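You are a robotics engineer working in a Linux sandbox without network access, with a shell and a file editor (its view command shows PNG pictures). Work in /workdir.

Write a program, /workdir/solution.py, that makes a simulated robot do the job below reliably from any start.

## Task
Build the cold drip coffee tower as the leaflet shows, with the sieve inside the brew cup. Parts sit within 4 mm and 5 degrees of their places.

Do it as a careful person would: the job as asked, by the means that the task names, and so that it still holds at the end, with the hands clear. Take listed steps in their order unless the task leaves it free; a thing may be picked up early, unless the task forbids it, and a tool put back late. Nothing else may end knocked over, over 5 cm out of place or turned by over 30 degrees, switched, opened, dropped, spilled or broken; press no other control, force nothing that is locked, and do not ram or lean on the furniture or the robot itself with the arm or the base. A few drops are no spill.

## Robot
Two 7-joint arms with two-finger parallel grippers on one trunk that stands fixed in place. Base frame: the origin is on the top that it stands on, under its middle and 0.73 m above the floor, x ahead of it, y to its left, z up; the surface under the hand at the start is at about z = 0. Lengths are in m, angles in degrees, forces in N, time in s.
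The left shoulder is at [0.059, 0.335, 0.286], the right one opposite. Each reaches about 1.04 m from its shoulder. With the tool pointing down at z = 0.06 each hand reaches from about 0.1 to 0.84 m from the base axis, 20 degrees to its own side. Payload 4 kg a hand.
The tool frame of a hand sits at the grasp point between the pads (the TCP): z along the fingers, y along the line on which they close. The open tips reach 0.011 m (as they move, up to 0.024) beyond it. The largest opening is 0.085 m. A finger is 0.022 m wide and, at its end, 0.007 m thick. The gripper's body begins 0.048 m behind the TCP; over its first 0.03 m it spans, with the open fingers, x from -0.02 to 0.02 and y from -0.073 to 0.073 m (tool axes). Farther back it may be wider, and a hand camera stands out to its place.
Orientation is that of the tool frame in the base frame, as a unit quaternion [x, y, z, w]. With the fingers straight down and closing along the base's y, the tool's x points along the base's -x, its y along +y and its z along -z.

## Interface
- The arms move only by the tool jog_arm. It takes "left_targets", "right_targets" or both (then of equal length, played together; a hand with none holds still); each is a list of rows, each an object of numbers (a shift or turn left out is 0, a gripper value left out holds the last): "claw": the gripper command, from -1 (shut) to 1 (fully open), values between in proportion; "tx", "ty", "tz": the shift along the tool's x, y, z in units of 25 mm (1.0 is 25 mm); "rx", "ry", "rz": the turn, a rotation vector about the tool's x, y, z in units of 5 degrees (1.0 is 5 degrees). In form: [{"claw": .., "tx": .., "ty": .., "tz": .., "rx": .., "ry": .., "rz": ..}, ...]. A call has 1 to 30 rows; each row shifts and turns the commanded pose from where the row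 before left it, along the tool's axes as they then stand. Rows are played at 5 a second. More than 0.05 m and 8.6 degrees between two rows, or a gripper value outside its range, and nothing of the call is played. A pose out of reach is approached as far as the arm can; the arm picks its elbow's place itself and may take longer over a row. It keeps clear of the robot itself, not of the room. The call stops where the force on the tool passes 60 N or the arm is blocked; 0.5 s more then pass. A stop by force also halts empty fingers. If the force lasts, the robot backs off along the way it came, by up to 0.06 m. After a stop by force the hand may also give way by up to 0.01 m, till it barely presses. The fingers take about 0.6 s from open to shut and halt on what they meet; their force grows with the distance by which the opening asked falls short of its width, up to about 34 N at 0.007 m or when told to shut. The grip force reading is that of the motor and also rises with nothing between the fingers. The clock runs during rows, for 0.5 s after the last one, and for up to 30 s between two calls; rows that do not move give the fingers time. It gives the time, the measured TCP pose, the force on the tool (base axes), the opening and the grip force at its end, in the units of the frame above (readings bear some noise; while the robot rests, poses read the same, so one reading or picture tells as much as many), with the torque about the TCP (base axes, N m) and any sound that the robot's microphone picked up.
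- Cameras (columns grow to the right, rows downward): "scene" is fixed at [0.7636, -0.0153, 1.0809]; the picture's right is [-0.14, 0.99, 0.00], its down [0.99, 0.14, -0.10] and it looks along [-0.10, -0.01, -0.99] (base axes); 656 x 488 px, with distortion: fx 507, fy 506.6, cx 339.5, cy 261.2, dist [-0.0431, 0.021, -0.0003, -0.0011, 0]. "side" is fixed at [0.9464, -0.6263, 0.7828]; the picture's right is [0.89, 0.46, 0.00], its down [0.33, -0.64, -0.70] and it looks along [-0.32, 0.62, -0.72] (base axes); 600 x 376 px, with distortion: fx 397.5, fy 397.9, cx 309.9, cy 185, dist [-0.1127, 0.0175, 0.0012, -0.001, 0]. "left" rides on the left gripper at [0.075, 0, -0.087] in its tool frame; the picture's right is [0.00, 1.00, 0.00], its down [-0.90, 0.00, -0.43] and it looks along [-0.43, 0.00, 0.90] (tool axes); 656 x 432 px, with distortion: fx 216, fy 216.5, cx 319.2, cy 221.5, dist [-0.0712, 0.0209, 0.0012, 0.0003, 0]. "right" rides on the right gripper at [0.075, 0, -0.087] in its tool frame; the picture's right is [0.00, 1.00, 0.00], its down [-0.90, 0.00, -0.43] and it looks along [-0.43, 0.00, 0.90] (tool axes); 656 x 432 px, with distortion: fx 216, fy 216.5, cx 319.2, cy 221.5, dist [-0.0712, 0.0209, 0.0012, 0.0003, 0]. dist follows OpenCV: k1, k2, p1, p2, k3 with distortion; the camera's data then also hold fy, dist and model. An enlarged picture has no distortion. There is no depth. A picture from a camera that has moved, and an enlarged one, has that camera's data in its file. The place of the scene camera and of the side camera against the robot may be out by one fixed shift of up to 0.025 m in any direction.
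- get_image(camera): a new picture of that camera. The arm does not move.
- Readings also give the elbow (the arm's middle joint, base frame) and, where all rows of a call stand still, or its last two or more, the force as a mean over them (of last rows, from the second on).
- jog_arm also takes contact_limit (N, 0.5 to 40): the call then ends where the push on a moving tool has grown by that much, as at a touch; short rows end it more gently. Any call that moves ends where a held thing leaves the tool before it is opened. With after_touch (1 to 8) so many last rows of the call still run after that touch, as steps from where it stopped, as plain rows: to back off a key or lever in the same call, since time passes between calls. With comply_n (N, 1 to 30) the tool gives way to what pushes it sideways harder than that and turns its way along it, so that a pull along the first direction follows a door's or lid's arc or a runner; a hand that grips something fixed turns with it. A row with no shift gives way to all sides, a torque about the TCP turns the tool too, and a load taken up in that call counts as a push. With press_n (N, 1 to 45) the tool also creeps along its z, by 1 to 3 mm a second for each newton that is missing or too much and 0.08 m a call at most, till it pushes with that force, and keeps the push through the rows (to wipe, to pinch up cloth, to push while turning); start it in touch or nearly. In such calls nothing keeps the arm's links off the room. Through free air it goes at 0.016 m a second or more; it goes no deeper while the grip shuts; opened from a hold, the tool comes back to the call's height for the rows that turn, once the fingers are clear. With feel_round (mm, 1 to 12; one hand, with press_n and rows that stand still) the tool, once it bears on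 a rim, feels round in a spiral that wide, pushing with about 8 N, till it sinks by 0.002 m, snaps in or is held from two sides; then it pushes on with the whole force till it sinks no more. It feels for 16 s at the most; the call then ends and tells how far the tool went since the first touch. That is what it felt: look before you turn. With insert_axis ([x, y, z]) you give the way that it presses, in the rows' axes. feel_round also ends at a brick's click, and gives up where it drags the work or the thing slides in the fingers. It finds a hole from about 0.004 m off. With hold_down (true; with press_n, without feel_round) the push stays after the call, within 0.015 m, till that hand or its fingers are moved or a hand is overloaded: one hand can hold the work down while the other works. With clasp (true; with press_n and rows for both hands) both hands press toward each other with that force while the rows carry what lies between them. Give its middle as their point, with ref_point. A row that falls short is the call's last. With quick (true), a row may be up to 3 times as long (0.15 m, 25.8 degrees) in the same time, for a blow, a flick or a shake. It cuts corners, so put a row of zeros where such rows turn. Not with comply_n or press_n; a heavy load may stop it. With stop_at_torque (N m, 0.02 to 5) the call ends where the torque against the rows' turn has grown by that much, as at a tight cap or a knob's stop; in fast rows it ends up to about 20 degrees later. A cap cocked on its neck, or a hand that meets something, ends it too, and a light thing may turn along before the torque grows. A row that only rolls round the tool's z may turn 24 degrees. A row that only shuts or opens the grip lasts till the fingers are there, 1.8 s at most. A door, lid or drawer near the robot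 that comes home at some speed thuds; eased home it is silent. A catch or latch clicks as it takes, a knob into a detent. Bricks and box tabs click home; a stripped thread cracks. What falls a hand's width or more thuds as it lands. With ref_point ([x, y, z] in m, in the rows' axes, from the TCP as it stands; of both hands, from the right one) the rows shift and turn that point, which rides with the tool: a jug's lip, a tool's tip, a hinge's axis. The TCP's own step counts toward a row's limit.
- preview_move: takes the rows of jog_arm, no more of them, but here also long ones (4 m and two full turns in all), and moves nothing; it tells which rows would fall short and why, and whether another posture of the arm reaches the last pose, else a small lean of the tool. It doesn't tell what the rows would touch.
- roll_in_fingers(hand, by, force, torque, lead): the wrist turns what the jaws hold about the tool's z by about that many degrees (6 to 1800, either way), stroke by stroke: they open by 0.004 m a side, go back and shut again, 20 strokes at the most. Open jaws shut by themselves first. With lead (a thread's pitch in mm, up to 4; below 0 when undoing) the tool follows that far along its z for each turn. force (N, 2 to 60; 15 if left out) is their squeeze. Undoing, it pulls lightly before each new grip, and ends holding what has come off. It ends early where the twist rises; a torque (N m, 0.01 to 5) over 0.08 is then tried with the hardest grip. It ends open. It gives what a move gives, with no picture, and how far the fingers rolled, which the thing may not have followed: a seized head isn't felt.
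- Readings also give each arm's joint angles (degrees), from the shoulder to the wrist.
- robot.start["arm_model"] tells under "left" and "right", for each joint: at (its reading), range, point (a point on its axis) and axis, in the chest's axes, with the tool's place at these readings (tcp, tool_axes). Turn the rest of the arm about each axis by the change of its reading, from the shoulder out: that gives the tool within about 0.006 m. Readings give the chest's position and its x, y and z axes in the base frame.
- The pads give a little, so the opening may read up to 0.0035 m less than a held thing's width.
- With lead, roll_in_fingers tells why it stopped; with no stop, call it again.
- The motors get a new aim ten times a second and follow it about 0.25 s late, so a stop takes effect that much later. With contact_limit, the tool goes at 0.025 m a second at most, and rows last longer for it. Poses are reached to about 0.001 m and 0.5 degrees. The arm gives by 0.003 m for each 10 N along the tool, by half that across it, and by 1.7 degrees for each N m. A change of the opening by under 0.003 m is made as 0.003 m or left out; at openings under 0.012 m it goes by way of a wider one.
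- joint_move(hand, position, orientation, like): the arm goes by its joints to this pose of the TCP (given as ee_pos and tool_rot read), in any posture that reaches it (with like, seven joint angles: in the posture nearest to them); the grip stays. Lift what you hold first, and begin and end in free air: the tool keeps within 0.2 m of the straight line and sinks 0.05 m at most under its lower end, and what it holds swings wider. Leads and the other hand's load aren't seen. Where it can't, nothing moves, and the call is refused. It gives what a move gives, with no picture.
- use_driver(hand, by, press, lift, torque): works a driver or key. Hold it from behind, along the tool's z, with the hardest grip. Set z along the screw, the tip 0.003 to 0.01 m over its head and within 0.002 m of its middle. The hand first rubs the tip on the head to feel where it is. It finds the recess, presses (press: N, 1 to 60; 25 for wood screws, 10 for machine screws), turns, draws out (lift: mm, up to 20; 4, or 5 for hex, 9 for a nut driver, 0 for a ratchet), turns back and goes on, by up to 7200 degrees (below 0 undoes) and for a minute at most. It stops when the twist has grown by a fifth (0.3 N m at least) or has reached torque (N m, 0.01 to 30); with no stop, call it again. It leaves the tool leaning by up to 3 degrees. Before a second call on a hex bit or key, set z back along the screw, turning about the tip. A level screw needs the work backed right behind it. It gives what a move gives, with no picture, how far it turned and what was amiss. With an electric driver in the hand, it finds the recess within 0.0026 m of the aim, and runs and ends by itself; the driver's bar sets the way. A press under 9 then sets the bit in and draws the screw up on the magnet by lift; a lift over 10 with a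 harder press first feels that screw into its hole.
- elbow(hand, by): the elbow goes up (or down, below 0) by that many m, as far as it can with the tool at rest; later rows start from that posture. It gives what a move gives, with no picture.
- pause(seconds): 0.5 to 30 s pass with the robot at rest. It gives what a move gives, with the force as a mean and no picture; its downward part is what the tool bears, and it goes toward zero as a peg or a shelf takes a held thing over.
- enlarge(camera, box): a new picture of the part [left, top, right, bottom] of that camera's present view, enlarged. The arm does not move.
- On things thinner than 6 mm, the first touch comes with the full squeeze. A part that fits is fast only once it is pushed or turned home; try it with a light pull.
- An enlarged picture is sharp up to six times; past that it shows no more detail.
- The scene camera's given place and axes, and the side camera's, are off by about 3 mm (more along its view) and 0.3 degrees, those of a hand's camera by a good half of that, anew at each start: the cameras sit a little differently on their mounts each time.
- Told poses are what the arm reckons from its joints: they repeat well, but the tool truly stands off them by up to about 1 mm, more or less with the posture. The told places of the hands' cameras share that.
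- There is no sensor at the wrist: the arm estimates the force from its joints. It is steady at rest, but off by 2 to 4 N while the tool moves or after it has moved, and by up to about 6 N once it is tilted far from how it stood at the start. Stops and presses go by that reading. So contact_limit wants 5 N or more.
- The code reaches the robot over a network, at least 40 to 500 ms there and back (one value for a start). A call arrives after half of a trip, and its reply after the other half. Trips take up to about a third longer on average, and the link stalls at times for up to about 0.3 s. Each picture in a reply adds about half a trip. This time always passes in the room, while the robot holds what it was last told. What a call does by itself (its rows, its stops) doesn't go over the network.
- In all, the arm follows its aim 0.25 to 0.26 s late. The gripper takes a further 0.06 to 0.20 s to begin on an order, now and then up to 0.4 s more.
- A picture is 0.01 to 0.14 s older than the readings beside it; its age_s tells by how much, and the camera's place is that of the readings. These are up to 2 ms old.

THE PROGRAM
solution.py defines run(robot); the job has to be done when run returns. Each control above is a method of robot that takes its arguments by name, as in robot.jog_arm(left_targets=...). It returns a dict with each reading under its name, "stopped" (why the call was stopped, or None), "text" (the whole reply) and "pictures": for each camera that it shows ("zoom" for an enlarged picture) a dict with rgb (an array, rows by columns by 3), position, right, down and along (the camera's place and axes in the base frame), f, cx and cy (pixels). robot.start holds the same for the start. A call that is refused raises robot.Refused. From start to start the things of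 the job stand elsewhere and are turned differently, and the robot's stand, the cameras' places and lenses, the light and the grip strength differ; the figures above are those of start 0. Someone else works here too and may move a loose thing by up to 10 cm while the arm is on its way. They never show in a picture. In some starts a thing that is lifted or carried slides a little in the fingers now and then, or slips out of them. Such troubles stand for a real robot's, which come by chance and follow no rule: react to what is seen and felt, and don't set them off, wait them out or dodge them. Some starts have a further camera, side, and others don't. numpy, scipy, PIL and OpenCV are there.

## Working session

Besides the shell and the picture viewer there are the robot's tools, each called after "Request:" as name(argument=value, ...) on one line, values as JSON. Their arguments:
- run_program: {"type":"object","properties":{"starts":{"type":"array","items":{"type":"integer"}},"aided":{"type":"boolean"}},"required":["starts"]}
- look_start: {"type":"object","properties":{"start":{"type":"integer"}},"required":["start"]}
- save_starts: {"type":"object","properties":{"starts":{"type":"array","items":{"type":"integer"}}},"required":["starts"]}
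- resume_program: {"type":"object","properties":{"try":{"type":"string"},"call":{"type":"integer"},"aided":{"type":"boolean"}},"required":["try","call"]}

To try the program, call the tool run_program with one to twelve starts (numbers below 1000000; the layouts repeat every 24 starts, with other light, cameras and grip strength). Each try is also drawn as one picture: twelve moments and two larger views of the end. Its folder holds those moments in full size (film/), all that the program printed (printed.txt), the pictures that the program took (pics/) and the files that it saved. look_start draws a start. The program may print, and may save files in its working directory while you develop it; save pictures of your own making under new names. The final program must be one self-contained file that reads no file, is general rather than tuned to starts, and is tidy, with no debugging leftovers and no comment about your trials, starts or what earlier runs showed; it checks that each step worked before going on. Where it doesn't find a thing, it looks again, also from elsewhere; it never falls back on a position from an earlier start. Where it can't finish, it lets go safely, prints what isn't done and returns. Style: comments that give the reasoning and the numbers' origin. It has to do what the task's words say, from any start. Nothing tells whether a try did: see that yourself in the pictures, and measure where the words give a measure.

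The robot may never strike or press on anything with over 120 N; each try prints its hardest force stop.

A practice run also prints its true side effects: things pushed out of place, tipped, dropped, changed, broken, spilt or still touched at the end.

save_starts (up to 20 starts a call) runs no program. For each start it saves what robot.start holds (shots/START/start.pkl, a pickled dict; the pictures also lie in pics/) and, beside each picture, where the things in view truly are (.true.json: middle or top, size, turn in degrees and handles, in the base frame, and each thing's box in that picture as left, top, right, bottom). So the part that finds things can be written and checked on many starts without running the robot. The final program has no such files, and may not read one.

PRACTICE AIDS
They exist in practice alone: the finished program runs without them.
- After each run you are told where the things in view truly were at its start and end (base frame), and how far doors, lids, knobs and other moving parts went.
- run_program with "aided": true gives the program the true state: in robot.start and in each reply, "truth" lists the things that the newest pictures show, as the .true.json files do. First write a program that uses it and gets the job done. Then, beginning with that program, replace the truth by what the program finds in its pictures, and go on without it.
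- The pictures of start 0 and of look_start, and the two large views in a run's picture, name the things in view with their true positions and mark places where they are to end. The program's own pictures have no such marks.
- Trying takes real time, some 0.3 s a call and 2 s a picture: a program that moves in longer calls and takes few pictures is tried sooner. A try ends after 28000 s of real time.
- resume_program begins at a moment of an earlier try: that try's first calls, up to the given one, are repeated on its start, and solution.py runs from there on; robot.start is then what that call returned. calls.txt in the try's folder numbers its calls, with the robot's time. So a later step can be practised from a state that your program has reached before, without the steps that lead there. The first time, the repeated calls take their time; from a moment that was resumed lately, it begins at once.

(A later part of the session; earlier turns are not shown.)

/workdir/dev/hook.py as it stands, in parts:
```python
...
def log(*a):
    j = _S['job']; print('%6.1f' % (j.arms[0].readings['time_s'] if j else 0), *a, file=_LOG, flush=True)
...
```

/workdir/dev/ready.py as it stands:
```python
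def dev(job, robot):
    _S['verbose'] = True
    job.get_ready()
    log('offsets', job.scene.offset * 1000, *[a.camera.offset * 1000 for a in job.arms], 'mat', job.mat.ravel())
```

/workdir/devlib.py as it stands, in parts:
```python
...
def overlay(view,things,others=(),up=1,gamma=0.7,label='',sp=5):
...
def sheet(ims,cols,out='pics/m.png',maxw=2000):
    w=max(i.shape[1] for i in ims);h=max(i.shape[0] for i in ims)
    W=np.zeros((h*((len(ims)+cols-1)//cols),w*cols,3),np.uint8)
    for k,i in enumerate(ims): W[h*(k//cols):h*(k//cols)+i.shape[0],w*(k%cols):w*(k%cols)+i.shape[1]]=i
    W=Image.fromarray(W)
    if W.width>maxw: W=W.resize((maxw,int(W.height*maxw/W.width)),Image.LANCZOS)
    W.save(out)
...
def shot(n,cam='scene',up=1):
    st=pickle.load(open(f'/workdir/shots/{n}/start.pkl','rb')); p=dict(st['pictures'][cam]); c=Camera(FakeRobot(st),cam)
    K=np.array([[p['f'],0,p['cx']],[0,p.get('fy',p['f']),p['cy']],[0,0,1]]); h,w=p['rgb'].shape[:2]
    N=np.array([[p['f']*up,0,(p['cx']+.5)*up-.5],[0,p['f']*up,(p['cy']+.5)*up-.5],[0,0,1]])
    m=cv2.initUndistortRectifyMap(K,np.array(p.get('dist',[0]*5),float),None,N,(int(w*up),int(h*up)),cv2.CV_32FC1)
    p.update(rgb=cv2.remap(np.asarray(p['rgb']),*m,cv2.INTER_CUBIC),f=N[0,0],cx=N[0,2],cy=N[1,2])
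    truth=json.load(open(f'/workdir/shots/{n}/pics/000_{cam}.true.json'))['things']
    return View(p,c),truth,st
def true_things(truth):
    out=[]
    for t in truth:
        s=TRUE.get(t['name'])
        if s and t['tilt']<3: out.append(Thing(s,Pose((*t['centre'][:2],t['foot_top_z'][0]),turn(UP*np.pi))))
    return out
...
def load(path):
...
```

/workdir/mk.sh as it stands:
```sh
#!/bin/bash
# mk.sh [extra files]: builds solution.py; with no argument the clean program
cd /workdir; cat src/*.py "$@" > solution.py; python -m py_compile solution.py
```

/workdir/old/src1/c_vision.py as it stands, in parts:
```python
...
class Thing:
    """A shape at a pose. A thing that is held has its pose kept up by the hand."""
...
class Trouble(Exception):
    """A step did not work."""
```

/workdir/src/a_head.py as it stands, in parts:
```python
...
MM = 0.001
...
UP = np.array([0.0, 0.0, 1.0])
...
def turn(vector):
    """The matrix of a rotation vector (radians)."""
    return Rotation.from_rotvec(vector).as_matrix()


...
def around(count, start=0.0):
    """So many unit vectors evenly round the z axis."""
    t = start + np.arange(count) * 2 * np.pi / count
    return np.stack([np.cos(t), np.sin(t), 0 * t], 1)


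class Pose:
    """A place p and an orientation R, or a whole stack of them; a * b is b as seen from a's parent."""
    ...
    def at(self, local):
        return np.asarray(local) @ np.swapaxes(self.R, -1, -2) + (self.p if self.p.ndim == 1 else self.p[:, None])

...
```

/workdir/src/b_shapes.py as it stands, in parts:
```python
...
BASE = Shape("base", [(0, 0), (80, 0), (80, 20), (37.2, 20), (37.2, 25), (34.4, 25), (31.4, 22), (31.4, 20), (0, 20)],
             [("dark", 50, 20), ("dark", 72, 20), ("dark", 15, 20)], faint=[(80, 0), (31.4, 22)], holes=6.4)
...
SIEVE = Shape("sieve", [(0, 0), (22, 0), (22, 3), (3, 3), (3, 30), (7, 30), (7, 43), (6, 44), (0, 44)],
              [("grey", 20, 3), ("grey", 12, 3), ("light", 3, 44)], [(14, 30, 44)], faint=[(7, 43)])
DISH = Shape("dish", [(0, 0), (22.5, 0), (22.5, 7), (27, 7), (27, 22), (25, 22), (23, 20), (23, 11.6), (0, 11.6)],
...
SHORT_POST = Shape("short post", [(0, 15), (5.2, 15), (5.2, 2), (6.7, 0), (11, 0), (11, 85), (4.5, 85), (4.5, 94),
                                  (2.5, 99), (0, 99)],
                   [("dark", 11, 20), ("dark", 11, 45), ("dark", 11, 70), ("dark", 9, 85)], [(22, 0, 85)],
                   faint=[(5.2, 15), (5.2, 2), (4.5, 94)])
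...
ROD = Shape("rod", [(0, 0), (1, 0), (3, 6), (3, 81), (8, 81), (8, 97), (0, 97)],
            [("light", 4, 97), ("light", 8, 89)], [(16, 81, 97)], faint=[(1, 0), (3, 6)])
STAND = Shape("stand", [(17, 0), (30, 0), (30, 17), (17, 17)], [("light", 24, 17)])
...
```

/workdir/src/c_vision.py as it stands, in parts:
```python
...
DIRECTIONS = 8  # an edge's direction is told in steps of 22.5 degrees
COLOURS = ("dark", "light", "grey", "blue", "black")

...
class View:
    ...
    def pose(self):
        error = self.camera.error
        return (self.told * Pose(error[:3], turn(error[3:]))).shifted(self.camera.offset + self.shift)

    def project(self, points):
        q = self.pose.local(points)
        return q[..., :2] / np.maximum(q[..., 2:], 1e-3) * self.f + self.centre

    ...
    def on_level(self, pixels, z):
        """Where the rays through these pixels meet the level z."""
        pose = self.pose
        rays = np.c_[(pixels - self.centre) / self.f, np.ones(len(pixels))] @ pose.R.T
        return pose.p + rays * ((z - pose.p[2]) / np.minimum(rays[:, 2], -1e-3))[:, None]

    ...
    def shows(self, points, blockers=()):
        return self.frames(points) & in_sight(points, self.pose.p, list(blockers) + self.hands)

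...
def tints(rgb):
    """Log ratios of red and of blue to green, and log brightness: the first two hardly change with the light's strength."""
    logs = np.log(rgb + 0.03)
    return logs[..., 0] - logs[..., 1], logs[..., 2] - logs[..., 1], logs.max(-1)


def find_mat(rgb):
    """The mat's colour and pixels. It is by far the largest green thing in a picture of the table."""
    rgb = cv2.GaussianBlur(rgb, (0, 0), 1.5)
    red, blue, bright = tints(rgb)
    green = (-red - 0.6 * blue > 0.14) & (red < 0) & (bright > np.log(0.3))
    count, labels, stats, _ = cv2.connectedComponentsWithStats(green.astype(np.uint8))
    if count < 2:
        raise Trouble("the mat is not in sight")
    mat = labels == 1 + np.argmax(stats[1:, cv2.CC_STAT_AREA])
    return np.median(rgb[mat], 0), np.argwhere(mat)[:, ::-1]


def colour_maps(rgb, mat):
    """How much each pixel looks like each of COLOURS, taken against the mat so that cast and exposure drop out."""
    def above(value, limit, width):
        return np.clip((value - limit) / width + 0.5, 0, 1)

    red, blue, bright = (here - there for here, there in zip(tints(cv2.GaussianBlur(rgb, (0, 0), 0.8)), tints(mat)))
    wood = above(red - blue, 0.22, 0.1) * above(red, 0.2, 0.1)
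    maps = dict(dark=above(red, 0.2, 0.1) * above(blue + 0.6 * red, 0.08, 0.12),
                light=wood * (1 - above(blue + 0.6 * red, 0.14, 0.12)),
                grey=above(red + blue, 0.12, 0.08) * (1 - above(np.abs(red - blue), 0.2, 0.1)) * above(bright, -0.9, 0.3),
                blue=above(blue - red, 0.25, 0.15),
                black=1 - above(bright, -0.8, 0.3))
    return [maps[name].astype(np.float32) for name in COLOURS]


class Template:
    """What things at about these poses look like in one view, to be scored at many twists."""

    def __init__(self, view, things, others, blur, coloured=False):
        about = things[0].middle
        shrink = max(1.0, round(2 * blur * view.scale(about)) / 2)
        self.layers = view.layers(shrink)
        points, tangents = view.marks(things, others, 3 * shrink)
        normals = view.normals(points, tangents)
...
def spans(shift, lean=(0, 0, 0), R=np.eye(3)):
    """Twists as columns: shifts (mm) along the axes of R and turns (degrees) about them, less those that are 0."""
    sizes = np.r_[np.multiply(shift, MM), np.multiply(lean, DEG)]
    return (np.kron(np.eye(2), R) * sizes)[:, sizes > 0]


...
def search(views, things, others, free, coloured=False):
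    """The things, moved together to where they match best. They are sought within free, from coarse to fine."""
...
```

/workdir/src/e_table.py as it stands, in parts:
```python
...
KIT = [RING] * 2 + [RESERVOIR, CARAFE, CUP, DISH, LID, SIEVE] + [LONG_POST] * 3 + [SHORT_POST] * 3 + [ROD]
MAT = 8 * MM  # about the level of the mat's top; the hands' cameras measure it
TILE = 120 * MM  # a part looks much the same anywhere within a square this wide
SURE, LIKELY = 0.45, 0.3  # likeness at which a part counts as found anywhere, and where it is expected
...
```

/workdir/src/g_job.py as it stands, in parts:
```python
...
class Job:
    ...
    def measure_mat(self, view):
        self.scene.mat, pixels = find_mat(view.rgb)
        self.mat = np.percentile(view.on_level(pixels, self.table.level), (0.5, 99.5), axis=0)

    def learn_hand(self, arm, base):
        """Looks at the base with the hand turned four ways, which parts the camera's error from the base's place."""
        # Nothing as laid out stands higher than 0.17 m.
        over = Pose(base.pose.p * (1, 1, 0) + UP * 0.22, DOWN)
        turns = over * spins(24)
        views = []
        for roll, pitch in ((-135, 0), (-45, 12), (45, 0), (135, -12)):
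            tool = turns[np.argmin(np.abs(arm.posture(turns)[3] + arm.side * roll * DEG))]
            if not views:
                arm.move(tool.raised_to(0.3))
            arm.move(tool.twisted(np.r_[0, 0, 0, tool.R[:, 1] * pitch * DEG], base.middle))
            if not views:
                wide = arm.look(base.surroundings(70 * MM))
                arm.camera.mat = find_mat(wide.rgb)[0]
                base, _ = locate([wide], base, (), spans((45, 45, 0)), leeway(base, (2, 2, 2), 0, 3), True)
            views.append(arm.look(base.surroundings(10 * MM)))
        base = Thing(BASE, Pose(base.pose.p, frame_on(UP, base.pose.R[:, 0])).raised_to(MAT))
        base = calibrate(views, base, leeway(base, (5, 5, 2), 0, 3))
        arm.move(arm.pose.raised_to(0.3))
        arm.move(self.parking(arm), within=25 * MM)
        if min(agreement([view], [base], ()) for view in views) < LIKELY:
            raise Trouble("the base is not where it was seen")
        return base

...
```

```bash
cd /workdir; python - <<'E'
import re
s=open('src/c_vision.py').read()
a=s.index('def find_mat'); b=s.index('def colour_maps')
s=s[:a]+'''def find_mat(view):
    """The mat's colour, and points all over it. It is the one large, pale green thing within the arms' reach."""
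    rgb = cv2.GaussianBlur(view.rgb, (0, 0), 1.5)
    points = view.on_level(np.argwhere(np.ones(rgb.shape[:2]))[:, ::-1], MAT).reshape(rgb.shape)
    red, blue, bright = tints(rgb)
    # A warm or cold light trades red for blue and leaves their sum alone: -0.16 on the mat, 0 on grey. Wood is redder.
    green = (red + blue < -0.08) & (red < 0.05) & (blue < 0) & (bright > np.log(0.25))
    green &= (np.abs(points[..., 0] - 0.6) < 0.35) & (np.abs(points[..., 1]) < 0.75)
    green = cv2.morphologyEx(green.astype(np.uint8), cv2.MORPH_OPEN, np.ones((3, 3)))
    count, labels, stats, _ = cv2.connectedComponentsWithStats(green)
    if count < 2:
        raise Trouble("the mat is not in sight")
    areas = stats[1:, cv2.CC_STAT_AREA]
    mat = np.isin(labels, 1 + np.flatnonzero(areas > 0.15 * areas.max()))
    return np.median(rgb[mat], 0), points[mat]


'''+s[b:]
s=s.replace('COLOURS = (','MAT = 8 * MM  # about the level of the mat\'s top; the hands\' cameras measure it\nCOLOURS = (',1)
open('src/c_vision.py','w').write(s)
s=open('src/e_table.py').read()
s=s.replace("MAT = 8 * MM  # about the level of the mat's top; the hands' cameras measure it\n","")
open('src/e_table.py','w').write(s)
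s=open('src/g_job.py').read()
s=s.replace('''        self.scene.mat, pixels = find_mat(view.rgb)
        self.mat = np.percentile(view.on_level(pixels, self.table.level), (0.5, 99.5), axis=0)''','''        self.scene.mat, points = find_mat(view)
        self.mat = np.percentile(points, (0.5, 99.5), axis=0)''').replace('find_mat(wide.rgb)','find_mat(wide)')
open('src/g_job.py','w').write(s)
E
cat > t8.py <<'E'
from devlib import *
import collections
import matplotlib; matplotlib.use('Agg'); import matplotlib.pyplot as plt
E
python t8.py 2>&1 | tail -1
cat > t8.py <<'E'
from devlib import *
import collections
stat=collections.defaultdict(list)
for n in range(44):
    v,truth,st=shot(n)
    things=true_things(truth)
    ys=[t.pose.p[1] for t in things if t.shape is SHORT_POST]
    yo=np.mean(ys)-0.285
    mat,pts=find_mat(v); lo,hi=np.percentile(pts,(0.5,99.5),axis=0)
    v.camera.mat=mat
    base=Thing(BASE,Pose((0.55,-0.025+yo,0.008),turn(UP*np.pi)))
    b2,=search([v],[base],(),spans((30,30,0))); v.shift=base.pose.p-b2.pose.p
    print(n,np.round(tints(mat),2),lo[:2].round(3),hi[:2].round(3),(hi-lo)[:2].round(3),v.shift*1000)
    things.append(base)
    for t in things:
        for k,(c,r,z) in enumerate(t.shape.paint):
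            P=t.pose.at(r*around(10)+UP*z); P=P[v.shows(P,things)]
            if not len(P): continue
            px=v.project(P).astype(np.float32); cc=cv2.remap(v.rgb,px[None,:,0],px[None,:,1],cv2.INTER_LINEAR)[0]
            stat[t.shape.name,k,c]+=list(np.array(tints(cc)).T-np.array(tints(mat)))
for k,x in sorted(stat.items()):
    x=np.array(x); q=(15,50,85)
    print('%-28s'%str(k),len(x),'r',np.percentile(x[:,0],q).round(2),'b',np.percentile(x[:,1],q).round(2),'l',np.percentile(x[:,2],q).round(2),'r+b',np.percentile(x[:,0]+x[:,1],q).round(2),'r-b',np.percentile(x[:,0]-x[:,1],q).round(2))
E
python t8.py
```

```text
ModuleNotFoundError: No module named 'matplotlib'
0 [-0.04 -0.14 -0.37] [ 0.432 -0.453] [0.755 0.376] [0.323 0.829] [-7.8 12.   0. ]
1 [-0.04 -0.12 -0.4 ] [ 0.441 -0.33 ] [0.76  0.491] [0.319 0.82 ] [-13.8  -5.4   0. ]
2 [-0.05 -0.11 -0.37] [ 0.439 -0.445] [0.76  0.376] [0.321 0.821] [-15.   12.6   0. ]
3 [-0.05 -0.12 -0.32] [ 0.442 -0.446] [0.763 0.375] [0.321 0.821] [-15.6  13.8   0. ]
4 [-0.08 -0.11 -0.54] [ 0.445 -0.338] [0.767 0.484] [0.322 0.822] [-20.4   0.6   0. ]
5 [-0.06 -0.09 -0.44] [ 0.428 -0.347] [0.749 0.473] [0.321 0.82 ] [-3.6 10.2  0. ]
6 [-0.06 -0.09 -0.51] [ 0.412 -0.432] [0.732 0.388] [0.32 0.82] [14.4 -1.2  0. ]
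7 [-0.05 -0.09 -0.32] [ 0.424 -0.356] [0.747 0.472] [0.323 0.828] [ 0.6 18.   0. ]
8 [-0.08 -0.07 -0.28] [ 0.42  -0.432] [0.746 0.398] [0.326 0.83 ] [ 3. -9.  0.]
9 [-0.05 -0.12 -0.47] [ 0.443 -0.432] [0.765 0.394] [0.322 0.826] [-18.6  -6.    0. ]
10 [-0.08 -0.1  -0.25] [ 0.431 -0.425] [0.755 0.4  ] [0.324 0.825] [ -6.  -13.2   0. ]
11 [-0.01 -0.16 -0.45] [ 0.442 -0.332] [0.76  0.486] [0.318 0.819] [-17.4  -4.2   0. ]
12 [-0.09 -0.12 -0.34] [ 0.423 -0.498] [0.744 0.323] [0.321 0.821] [ 3.  10.8  0. ]
13 [-0.   -0.14 -0.47] [ 0.424 -0.342] [0.74  0.474] [0.315 0.816] [4.8 9.  0. ]
14 [-0.06 -0.11 -0.37] [ 0.434 -0.332] [0.756 0.492] [0.322 0.824] [-12.   -5.4   0. ]
15 [-0.06 -0.11 -0.43] [ 0.426 -0.374] [0.748 0.451] [0.322 0.824] [  0.6 -12.6   0. ]
16 [-0.05 -0.12 -0.37] [ 0.425 -0.422] [0.748 0.4  ] [0.322 0.822] [ -0.6 -12.6   0. ]
17 [-0.06 -0.14 -0.44] [ 0.423 -0.429] [0.742 0.386] [0.319 0.815] [ 4.8 -0.6  0. ]
18 [-0.07 -0.11 -0.35] [ 0.41  -0.436] [0.736 0.393] [0.326 0.829] [12.6 -4.2  0. ]
19 [-0.06 -0.11 -0.19] [ 0.442 -0.442] [0.763 0.378] [0.32  0.819] [-15.    9.6   0. ]
20 [-0.05 -0.14 -0.37] [ 0.413 -0.347] [0.735 0.474] [0.322 0.82 ] [10.8  8.4  0. ]
21 [-0.07 -0.13 -0.44] [ 0.427 -0.435] [0.749 0.387] [0.322 0.823] [-1.8 -2.4  0. ]
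22 [-0.04 -0.16 -0.42] [ 0.421 -0.453] [0.741 0.369] [0.319 0.822] [ 6. 18.  0.]
23 [-0.08 -0.09 -0.3 ] [ 0.416 -0.431] [0.739 0.388] [0.323 0.82 ] [ 8.4 -4.2  0. ]
24 [-0.04 -0.14 -0.25] [ 0.423 -0.451] [0.745 0.374] [0.321 0.825] [ 4.2 14.4  0. ]
25 [-0.01 -0.14 -0.24] [ 0.44  -0.336] [0.758 0.486] [0.318 0.822] [-13.2   0.    0. ]
26 [-0.07 -0.14 -0.47] [ 0.422 -0.425] [0.744 0.396] [0.321 0.821] [  2.4 -10.8   0. ]
27 [-0.05 -0.1  -0.33] [ 0.412 -0.445] [0.732 0.374] [0.32  0.819] [14.4 13.2  0. ]
28 [-0.12 -0.09 -0.36] [ 0.418 -0.355] [0.746 0.472] [0.327 0.827] [ 4.2 16.8  0. ]
29 [-0.15 -0.09 -0.41] [ 0.419 -0.339] [0.749 0.491] [0.33  0.831] [ 2.4 -2.4  0. ]
30 [-0.05 -0.12 -0.34] [ 0.435 -0.452] [0.754 0.366] [0.319 0.818] [-6.6 18.   0. ]
31 [-0.08 -0.07 -0.24] [ 0.44  -0.341] [0.763 0.481] [0.323 0.822] [-15.    5.4   0. ]
32 [-0.03 -0.11 -0.26] [ 0.427 -0.448] [0.744 0.367] [0.317 0.815] [ 0.  13.8  0. ]
33 [-0.06 -0.13 -0.41] [ 0.439 -0.421] [0.759 0.396] [0.32  0.817] [-13.2  -8.4   0. ]
34 [-0.1  -0.08 -0.43] [ 0.418 -0.434] [0.739 0.386] [0.322 0.82 ] [ 7.2 -1.2  0. ]
35 [-0.13 -0.08 -0.37] [ 0.439 -0.339] [0.766 0.488] [0.327 0.827] [-15.6   0.6   0. ]
36 [-0.05 -0.12 -0.15] [ 0.421 -0.501] [0.743 0.322] [0.323 0.824] [ 6.  10.8  0. ]
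37 [-0.13 -0.07 -0.36] [ 0.413 -0.336] [0.743 0.494] [0.329 0.83 ] [ 7.2 -4.8  0. ]
38 [-0.09 -0.1  -0.32] [ 0.411 -0.34 ] [0.735 0.482] [0.324 0.821] [13.8  4.8  0. ]
39 [-0.06 -0.14 -0.1 ] [ 0.43  -0.372] [0.755 0.455] [0.325 0.827] [ -5.4 -16.8   0. ]
40 [-0.09 -0.08 -0.43] [ 0.444 -0.432] [0.766 0.39 ] [0.322 0.823] [-18.   -4.2   0. ]
41 [-0.09 -0.08 -0.41] [ 0.42  -0.425] [0.746 0.403] [0.325 0.828] [  3.6 -13.2   0. ]
42 [-0.07 -0.16 -0.47] [ 0.437 -0.446] [0.759 0.379] [0.322 0.826] [-12.    7.8   0. ]
43 [-0.06 -0.13 -0.37] [ 0.432 -0.443] [0.754 0.378] [0.321 0.822] [-6.   9.6  0. ]
('base', 0, 'dark')          440 r [0.14 0.18 0.23] b [0.01 0.04 0.06] l [-0.14 -0.02  0.07] r+b [0.19 0.22 0.25] r-b [0.08 0.14 0.22]
('base', 1, 'dark')          440 r [0.14 0.17 0.23] b [0.01 0.04 0.06] l [-0.19 -0.04  0.05] r+b [0.19 0.22 0.25] r-b [0.08 0.13 0.21]
('base', 2, 'dark')          440 r [0.16 0.2  0.25] b [-0.01  0.03  0.04] l [-0.05  0.04  0.1 ] r+b [0.2  0.22 0.25] r-b [0.13 0.17 0.26]
('carafe', 0, 'black')       440 r [-0.01  0.02  0.07] b [-0.04  0.02  0.05] l [-0.96 -0.49 -0.21] r+b [-0.01  0.05  0.1 ] r-b [-0.04 -0.01  0.08]
('cup', 0, 'grey')           283 r [0.04 0.05 0.08] b [0.08 0.1  0.13] l [0.19 0.33 0.41] r+b [0.14 0.16 0.18] r-b [-0.08 -0.05 -0.01]
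('cup', 1, 'grey')           440 r [0.02 0.05 0.07] b [0.05 0.1  0.12] l [0.02 0.26 0.39] r+b [0.08 0.16 0.18] r-b [-0.07 -0.04 -0.  ]
('cup', 2, 'grey')           276 r [0.04 0.06 0.08] b [0.08 0.11 0.14] l [0.26 0.36 0.42] r+b [0.15 0.18 0.19] r-b [-0.1  -0.05 -0.  ]
('dish', 0, 'grey')          440 r [0.03 0.05 0.07] b [0.05 0.08 0.1 ] l [0.04 0.23 0.32] r+b [0.08 0.13 0.16] r-b [-0.05 -0.03 -0.01]
('dish', 1, 'grey')          440 r [0.06 0.07 0.08] b [0.09 0.1  0.11] l [0.14 0.21 0.29] r+b [0.15 0.17 0.18] r-b [-0.04 -0.03 -0.01]
('dish', 2, 'grey')          382 r [0.06 0.07 0.09] b [0.08 0.1  0.11] l [0.12 0.22 0.31] r+b [0.15 0.17 0.18] r-b [-0.04 -0.02  0.  ]
('lid', 0, 'light')          440 r [0.16 0.19 0.22] b [-0.15 -0.1  -0.06] l [0.21 0.26 0.31] r+b [0.06 0.09 0.11] r-b [0.22 0.29 0.37]
('lid', 1, 'light')          440 r [0.15 0.19 0.23] b [-0.15 -0.1  -0.06] l [0.18 0.25 0.31] r+b [0.06 0.09 0.11] r-b [0.22 0.29 0.37]
('long post', 0, 'light')    618 r [0.27 0.36 0.42] b [-0.44 -0.35 -0.21] l [-0.51 -0.34 -0.07] r+b [-0.03  0.02  0.07] r-b [0.5  0.72 0.86]
('long post', 1, 'light')    646 r [0.21 0.33 0.39] b [-0.4  -0.32 -0.14] l [-0.5  -0.32  0.  ] r+b [-0.03  0.02  0.07] r-b [0.34 0.66 0.78]
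('long post', 2, 'light')    649 r [0.19 0.31 0.39] b [-0.41 -0.3  -0.12] l [-0.5  -0.28  0.05] r+b [-0.05  0.02  0.07] r-b [0.3  0.6  0.79]
('long post', 3, 'light')    1147 r [0.13 0.22 0.29] b [-0.24 -0.14 -0.06] l [-0.11  0.1   0.22] r+b [0.01 0.07 0.11] r-b [0.18 0.36 0.52]
('reservoir', 0, 'blue')     320 r [-0.56 -0.2  -0.05] b [0.03 0.25 0.42] l [-0.68 -0.5  -0.34] r+b [-0.14 -0.02  0.07] r-b [-0.96 -0.45 -0.09]
('reservoir', 1, 'blue')     320 r [-0.53 -0.22 -0.07] b [0.05 0.26 0.4 ] l [-0.72 -0.52 -0.35] r+b [-0.13 -0.03  0.06] r-b [-0.92 -0.5  -0.11]
('reservoir', 2, 'blue')     320 r [-0.39 -0.18 -0.07] b [0.06 0.21 0.35] l [-0.73 -0.56 -0.35] r+b [-0.07 -0.01  0.07] r-b [-0.74 -0.41 -0.13]
('reservoir', 3, 'blue')     320 r [-0.33 -0.24 -0.15] b [0.26 0.32 0.4 ] l [-0.68 -0.39 -0.04] r+b [0.05 0.09 0.14] r-b [-0.74 -0.56 -0.4 ]
('ring', 0, 'dark')          880 r [0.28 0.37 0.48] b [-0.18 -0.1  -0.02] l [-0.92 -0.53 -0.24] r+b [0.24 0.27 0.31] r-b [0.31 0.47 0.65]
('ring', 1, 'dark')          880 r [0.22 0.33 0.44] b [-0.17 -0.09 -0.03] l [-1.   -0.48 -0.17] r+b [0.15 0.24 0.29] r-b [0.25 0.42 0.61]
('rod', 0, 'light')          440 r [0.06 0.09 0.14] b [-0.26  0.02  0.07] l [0.18 0.33 0.42] r+b [-0.11  0.1   0.14] r-b [-0.01  0.07  0.4 ]
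('rod', 1, 'light')          213 r [0.12 0.2  0.31] b [-0.4  -0.19 -0.06] l [-0.34 -0.06  0.17] r+b [-0.14  0.01  0.1 ] r-b [0.19 0.38 0.68]
('short post', 0, 'dark')    646 r [0.03 0.11 0.24] b [-0.19 -0.12 -0.06] l [-1.16 -0.88 -0.58] r+b [-0.04 -0.    0.06] r-b [0.1  0.24 0.42]
('short post', 1, 'dark')    646 r [0.05 0.14 0.28] b [-0.19 -0.12 -0.05] l [-1.05 -0.81 -0.52] r+b [-0.01  0.02  0.1 ] r-b [0.1  0.26 0.47]
('short post', 2, 'dark')    646 r [0.08 0.2  0.34] b [-0.21 -0.1  -0.03] l [-1.   -0.67 -0.32] r+b [0.02 0.08 0.16] r-b [0.11 0.29 0.55]
('short post', 3, 'dark')    1301 r [0.07 0.2  0.35] b [-0.19 -0.08 -0.01] l [-0.59 -0.38 -0.14] r+b [0.03 0.1  0.21] r-b [0.09 0.28 0.52]
('sieve', 0, 'grey')         436 r [0.04 0.05 0.07] b [0.07 0.09 0.12] l [0.2  0.32 0.39] r+b [0.12 0.15 0.17] r-b [-0.07 -0.04 -0.01]
('sieve', 1, 'grey')         360 r [0.05 0.07 0.09] b [0.08 0.1  0.13] l [0.13 0.27 0.39] r+b [0.15 0.17 0.19] r-b [-0.08 -0.03  0.  ]
('sieve', 2, 'light')        440 r [0.05 0.06 0.1 ] b [0.03 0.09 0.12] l [0.26 0.35 0.44] r+b [0.11 0.16 0.18] r-b [-0.07 -0.02  0.05]
```

```bash
cd /workdir; python - <<'E'
s=open('src/c_vision.py').read()
a=s.index('def colour_maps'); b=s.index('class Template')
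s=s[:a]+'''def colour_maps(rgb, mat):
    """How much each pixel looks like each of COLOURS, taken against the mat so that cast and exposure drop out."""
    def above(value, limit, width):
        return np.clip((value - limit) / width + 0.5, 0, 1)

    red, blue, bright = (here - there for here, there in zip(tints(cv2.GaussianBlur(rgb, (0, 0), 0.6)), tints(mat)))
    # Measured (warm, pink): steel and china (-0.04, 0.16), light wood (0.3 to 0.8, 0.05), dark wood (0.1 to 0.6, 0.25).
    warm, pink = red - blue, red + blue
    dim = above(-bright, 0.45, 0.4)
    light = above(warm, 0.17, 0.12) * above(-pink, -0.17, 0.08)
    grey = above(pink, 0.08, 0.06) * above(-np.abs(warm + 0.03), -0.13, 0.1) * above(bright, -0.9, 0.3)
    maps = dict(dark=np.maximum(above(pink, 0.16, 0.06) * above(warm, 0.04, 0.08), above(warm, 0.1, 0.12) * dim),
                light=light, grey=grey, brass=np.maximum(light, grey), blue=above(-warm, 0.17, 0.16), black=dim)
    return [maps[name].astype(np.float32) for name in COLOURS]


'''+s[b:]
s=s.replace('"grey", "blue", "black")','"grey", "brass", "blue", "black")')
open('src/c_vision.py','w').write(s)
s=open('src/b_shapes.py').read()
s=s.replace('("light", 3, 44)','("brass", 3, 44)').replace('[("light", 4, 97), ("light", 8, 89)]','[("brass", 4, 97), ("light", 8, 89)]')
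open('src/b_shapes.py','w').write(s)
E
./mk.sh dev/hook.py dev/ready.py
```

```text
(no output)
```

Request:
run_program(starts=[2,28], aided=true)

```text
start 2: the program ran to its end; ended at 69 s after 33 calls; force stops 0; side effects: none; picture: runs/012_start2/film.png
truly, at the start (base frame, m): long post middle [0.695, -0.275, 0.085], turned 90.0 degrees; short post middle [0.695, 0.225, 0.058], turned 90.0 degrees; long post middle [0.695, -0.335, 0.085], turned 90.0 degrees; short post middle [0.695, 0.285, 0.058], turned 90.0 degrees; long post middle [0.695, -0.395, 0.085], turned 90.0 degrees; short post middle [0.695, 0.345, 0.058], turned 90.0 degrees; wooden ring middle [0.525, -0.345, 0.023], turned 90.0 degrees; wooden ring middle [0.525, 0.295, 0.023], turned 90.0 degrees; small carafe middle [0.488, -0.211, 0.049], turned -97.0 degrees; steel brew cup middle [0.59, -0.19, 0.038], turned 90.0 degrees; coffee sieve middle [0.663, -0.195, 0.03], turned 110.0 degrees; white drip dish middle [0.59, 0.14, 0.019], turned 90.0 degrees; blue water reservoir middle [0.48, 0.14, 0.061], turned 90.0 degrees; reservoir lid middle [0.721, 0.108, 0.018], turned 110.0 degrees; brass valve rod middle [0.704, 0.026, 0.057], turned 90.0 degrees; coffee tower leaflet middle [0.253, -0.243, 0.133], turned 87.0 degrees
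truly, at the end (base frame, m): long post middle [0.695, -0.275, 0.085], turned 90.0 degrees; short post middle [0.695, 0.225, 0.058], turned 90.0 degrees; long post middle [0.695, -0.335, 0.085], turned 90.0 degrees; short post middle [0.695, 0.285, 0.058], turned 90.0 degrees; long post middle [0.695, -0.395, 0.085], turned 90.0 degrees; short post middle [0.695, 0.345, 0.058], turned 90.0 degrees; wooden ring middle [0.525, -0.345, 0.023], turned 90.0 degrees; wooden ring middle [0.525, 0.295, 0.023], turned 90.0 degrees; small carafe middle [0.488, -0.211, 0.049], turned -97.0 degrees; steel brew cup middle [0.59, -0.19, 0.038], turned 90.0 degrees; coffee sieve middle [0.663, -0.195, 0.03], turned 110.0 degrees; white drip dish middle [0.59, 0.14, 0.019], turned 90.0 degrees; blue water reservoir middle [0.48, 0.14, 0.061], turned 90.0 degrees; reservoir lid middle [0.721, 0.108, 0.018], turned 110.0 degrees; brass valve rod middle [0.704, 0.026, 0.057], turned 90.0 degrees; coffee tower leaflet middle [0.253, -0.243, 0.133], turned 87.0 degrees

start 28: the program ran to its end; ended at 68 s after 33 calls; force stops 0; side effects: none; picture: runs/012_start28/film.png
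truly, at the start (base frame, m): long post middle [0.695, -0.175, 0.085], turned 90.0 degrees; short post middle [0.695, 0.325, 0.058], turned 90.0 degrees; long post middle [0.695, -0.235, 0.085], turned 90.0 degrees; short post middle [0.695, 0.385, 0.058], turned 90.0 degrees; long post middle [0.695, -0.295, 0.085], turned 90.0 degrees; short post middle [0.695, 0.445, 0.058], turned 90.0 degrees; wooden ring middle [0.525, -0.245, 0.023], turned 90.0 degrees; wooden ring middle [0.525, 0.395, 0.023], turned 90.0 degrees; small carafe middle [0.488, -0.105, 0.049], turned 33.0 degrees; steel brew cup middle [0.614, -0.06, 0.038], turned 17.0 degrees; coffee sieve middle [0.695, -0.075, 0.03], turned 90.0 degrees; white drip dish middle [0.59, 0.24, 0.019], turned 90.0 degrees; blue water reservoir middle [0.502, 0.167, 0.047], turned 51.0 degrees; reservoir lid middle [0.701, 0.003, 0.018], turned -173.0 degrees; brass valve rod middle [0.704, 0.126, 0.057], turned 90.0 degrees; tower base middle [0.55, 0.075, 0.021], turned 90.0 degrees
truly, at the end (base frame, m): long post middle [0.695, -0.175, 0.085], turned 90.0 degrees; short post middle [0.695, 0.325, 0.058], turned 90.0 degrees; long post middle [0.695, -0.235, 0.085], turned 90.0 degrees; short post middle [0.695, 0.385, 0.058], turned 90.0 degrees; long post middle [0.695, -0.295, 0.085], turned 90.0 degrees; short post middle [0.695, 0.445, 0.058], turned 90.0 degrees; wooden ring middle [0.525, -0.245, 0.023], turned 90.0 degrees; wooden ring middle [0.525, 0.395, 0.023], turned 90.0 degrees; small carafe middle [0.488, -0.105, 0.049], turned 33.0 degrees; steel brew cup middle [0.614, -0.06, 0.038], turned 17.0 degrees; coffee sieve middle [0.695, -0.075, 0.03], turned 90.0 degrees; white drip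 dish middle [0.59, 0.24, 0.019], turned 90.0 degrees; blue water reservoir middle [0.502, 0.167, 0.047], turned 51.0 degrees; reservoir lid middle [0.701, 0.003, 0.018], turned -173.0 degrees; brass valve rod middle [0.704, 0.126, 0.057], turned 90.0 degrees
```

```bash
cd /workdir; cut -c1-220 runs/012_start2/log.txt; echo; grep -v move runs/012_start28/log.txt | cut -c1-220
```

```text
   1.8     move left [0.44 0.14 0.34] err 0.2 mm 0.00 deg j [ -2  19 -40  82  12  83 142] pred [ 13  84 141] strain 0.80
   7.0     move left [0.42 0.52 0.34] err 1.1 mm 0.31 deg j [-30  13  -2  85   0  81  58] pred [ 1 81 57] strain 0.00
   8.0     move right [ 0.48 -0.25  0.34] err 0.5 mm 0.11 deg j [-32  33 -75  80  32  91 140] pred [ -31   91 -139] strain 0.76
  13.2     move right [ 0.42 -0.52  0.34] err 0.6 mm 0.16 deg j [-56  17 -39  84  11  83  47] pred [-11  83 -46] strain 0.00
  21.4     move left [ 0.56 -0.04  0.3 ] err 1.2 mm 0.33 deg j [ 27  51 -33  34  26 100 119] pred [ 28 100 118] strain 0.83
  23.3     move left [ 0.56 -0.04  0.22] err 0.4 mm 0.35 deg j [ 24  51 -34  49  25  85 116] pred [ 27  85 115] strain 0.22
  27.2     move left [0.56 0.   0.22] err 0.7 mm 0.24 deg j [ 16  41 -23  67   6  68  55] pred [ 7 68 54] strain 0.00
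  31.1     move left [ 0.56 -0.04  0.22] err 0.4 mm 0.16 deg j [ 37  47   2  50  -2  83 -35] pred [  0  82 -36] strain 0.15
  35.5     move left [0.55 0.   0.22] err 0.5 mm 0.41 deg j [  41   36   22   74  -24   65 -120] pred [ -23   65 -122] strain 0.37
  35.5 calibrate left base [549.9 -24.1  11.7] tilt 0.0 [-0.56 -1.46 -4.36] [-0.27 -0.1  -0.01] [0.84 0.94 0.37 0.92] [-0.17  0.04 -0.02] [ 0.95  0.04 -0.24] [-0.7  -0.75  0.36] [-0.08  0.68 -0.18]
  37.8     move left [0.55 0.   0.3 ] err 0.8 mm 0.00 deg j [  41   34   23   64  -22   78 -124] pred [ -21   77 -125] strain 0.45
  42.6     move left [0.42 0.52 0.34] err 2.2 mm 0.02 deg j [-16  13  15  85  -4  82  62] pred [-3 82 61] strain 0.00
  47.8     move right [ 0.55 -0.02  0.3 ] err 0.4 mm 0.16 deg j [ 10  50 -64  50  44  98 125] pred [ -45   99 -124] strain 0.43
  49.8     move right [ 0.55 -0.02  0.22] err 0.2 mm 0.11 deg j [  7  54 -64  62  46  88 120] pred [ -47   88 -120] strain 0.32
  53.7     move right [ 0.56 -0.06  0.22] err 0.2 mm 0.20 deg j [ -4  48 -54  70  27  74  60] pred [-28  74 -59] strain 0.00
  57.6     move right [ 0.55 -0.02  0.22] err 0.9 mm 0.24 deg j [ 20  43 -26  63  18  78 -29] pred [-20  78  30] strain 0.00
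  62.0     move right [ 0.55 -0.07  0.22] err 0.3 mm 0.34 deg j [  18   34   -7   77   -8   64 -110] pred [  6  64 112] strain 0.15
  62.0 calibrate right base [551.7 -27.5   7.8] tilt 0.0 [ 0.78 -1.35 -0.44] [-0.25  0.03 -0.04] [0.83 0.9  0.85 0.84] [-0.06 -0.2   0.23] [ 0.15  0.06 -0.25] [ 0.05  0.1  -0.06] [-0.14  0.05  0.07]
  64.2     move right [ 0.55 -0.07  0.3 ] err 0.9 mm 0.11 deg j [  18   31   -6   67   -8   77 -112] pred [  7  77 113] strain 0.19
  68.8     move right [ 0.42 -0.52  0.34] err 1.2 mm 0.37 deg j [-41  14 -17  85   4  81  54] pred [ -5  81 -53] strain 0.00
  68.8 gather d001 6.3s missing []
  68.8     ring [527.6 296.1  27.5] tilt 0.0 0.83
  68.8     ring [ 525.7 -344.9   27.4] tilt 0.0 0.83
  68.8     reservoir [480.8 140.7  11.2] tilt 0.0 0.70
  68.8     carafe [ 488.  -212.8   11.3] tilt 0.0 0.65
  68.8     cup [ 590.9 -191.7   12.1] tilt 0.0 0.81
  68.8     dish [592.2 141.    9.2] tilt 0.0 0.64
  68.8     lid [723.8 107.9  11.9] tilt 0.0 0.86
  68.8     sieve [ 664.3 -198.    11. ] tilt 0.0 0.90
  68.8     long post [ 696.1 -339.6   10. ] tilt 0.0 0.93
  68.8     long post [ 696.4 -279.    10.1] tilt 0.0 0.88
  68.8     long post [ 696.  -400.2   10.1] tilt 0.0 0.84
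  68.8     short post [698.1 347.    9.5] tilt 0.0 0.72
  68.8     short post [697.9 286.4  10. ] tilt 0.0 0.70
  68.8     short post [697.7 225.8  10. ] tilt 0.0 0.62
  68.8     rod [705.7  23.3   9.3] tilt 0.0 0.38
  68.8 stand None
  68.8 offsets [-11.03  11.63  22.64] [ 0.92 -1.7  -1.99] [-0.92  1.7   1.99] mat [ 0.42 -0.45  0.01  0.75  0.39  0.01]
  68.8 END real 58

  35.9 calibrate left base [550.  75.   8.] tilt 0.0 [-0.38 -1.   -1.62] [-0.07  0.01  0.02] [0.82 0.87 0.85 0.89] [-0.19  0.08  0.01] [ 0.23  0.05 -0.13] [-0.04 -0.11  0.18] [ 0.   -0.03 -0.07]
  61.5 calibrate right base [550.2  71.3   8.2] tilt 0.0 [ 1.31 -0.08 -4.72] [-0.25  0.11  0.01] [0.82 0.37 0.4  0.84] [ 0.86 -0.1   0.47] [-0.21  0.14 -0.33] [ 0.27  0.59 -0.38] [-0.93 -0.63  0.23]
  68.2 gather d001 12.4s missing []
  68.2     ring [ 526.9 -246.2   26.2] tilt 0.0 0.90
  68.2     ring [526.2 394.1  27.4] tilt 0.0 0.87
  68.2     carafe [ 488.4 -108.1   10. ] tilt 0.0 0.70
  68.2     cup [615.4 -62.2  10.6] tilt 0.0 0.83
  68.2     dish [590.4 239.7   8.7] tilt 0.0 0.68
  68.2     lid [702.5   0.8   8.5] tilt 0.0 0.84
  68.2     sieve [696.5 -77.8   9. ] tilt 0.0 0.69
  68.2     long post [ 697.1 -178.8    8.8] tilt 0.0 0.88
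  68.2     long post [ 697.2 -239.5    8.2] tilt 0.0 0.89
  68.2     long post [ 697.3 -300.2    8.1] tilt 0.0 0.87
  68.2     short post [696.1 446.4   8.2] tilt 0.0 0.86
  68.2     short post [696.3 325.3   8.2] tilt 0.0 0.80
  68.2     short post [696.3 385.8   8.3] tilt 0.0 0.79
  68.2     reservoir [492.8 208.3  23.9] tilt 57.7 0.70
  68.2     rod [ 689.7 -252.7   31.7] tilt 107.0 0.69
  68.2 stand stand [479.7 239.5  11.8] tilt 0.0
  68.2 offsets [ 6.74 16.43 18.81] [ 0.07 -1.84  0.1 ] [-0.07  1.84 -0.1 ] mat [ 0.42 -0.35  0.01  0.75  0.49  0.01]
  68.2 END real 64
```

```bash
cd /workdir; ls runs/012_start28/pics | grep zoom.png | tr '\n' ' '; cat > t9.py <<'E'
from devlib import *
ims=[]
for r in sys.argv[1:]:
    d=load(f'runs/{r}/d001')
    ims+=[overlay(v,d['loose']+d['tower'],gamma=1) for v in d['views']]
sheet(ims,4,maxw=2600)
E
python t9.py 012_start2 012_start28
```

```text
007_zoom.png 008_zoom.png 009_zoom.png 010_zoom.png 011_zoom.png 015_zoom.png 016_zoom.png 019_zoom.png 021_zoom.png 024_zoom.png 031_zoom.png 032_zoom.png 035_zoom.png 037_zoom.png 040_zoom.png 
```

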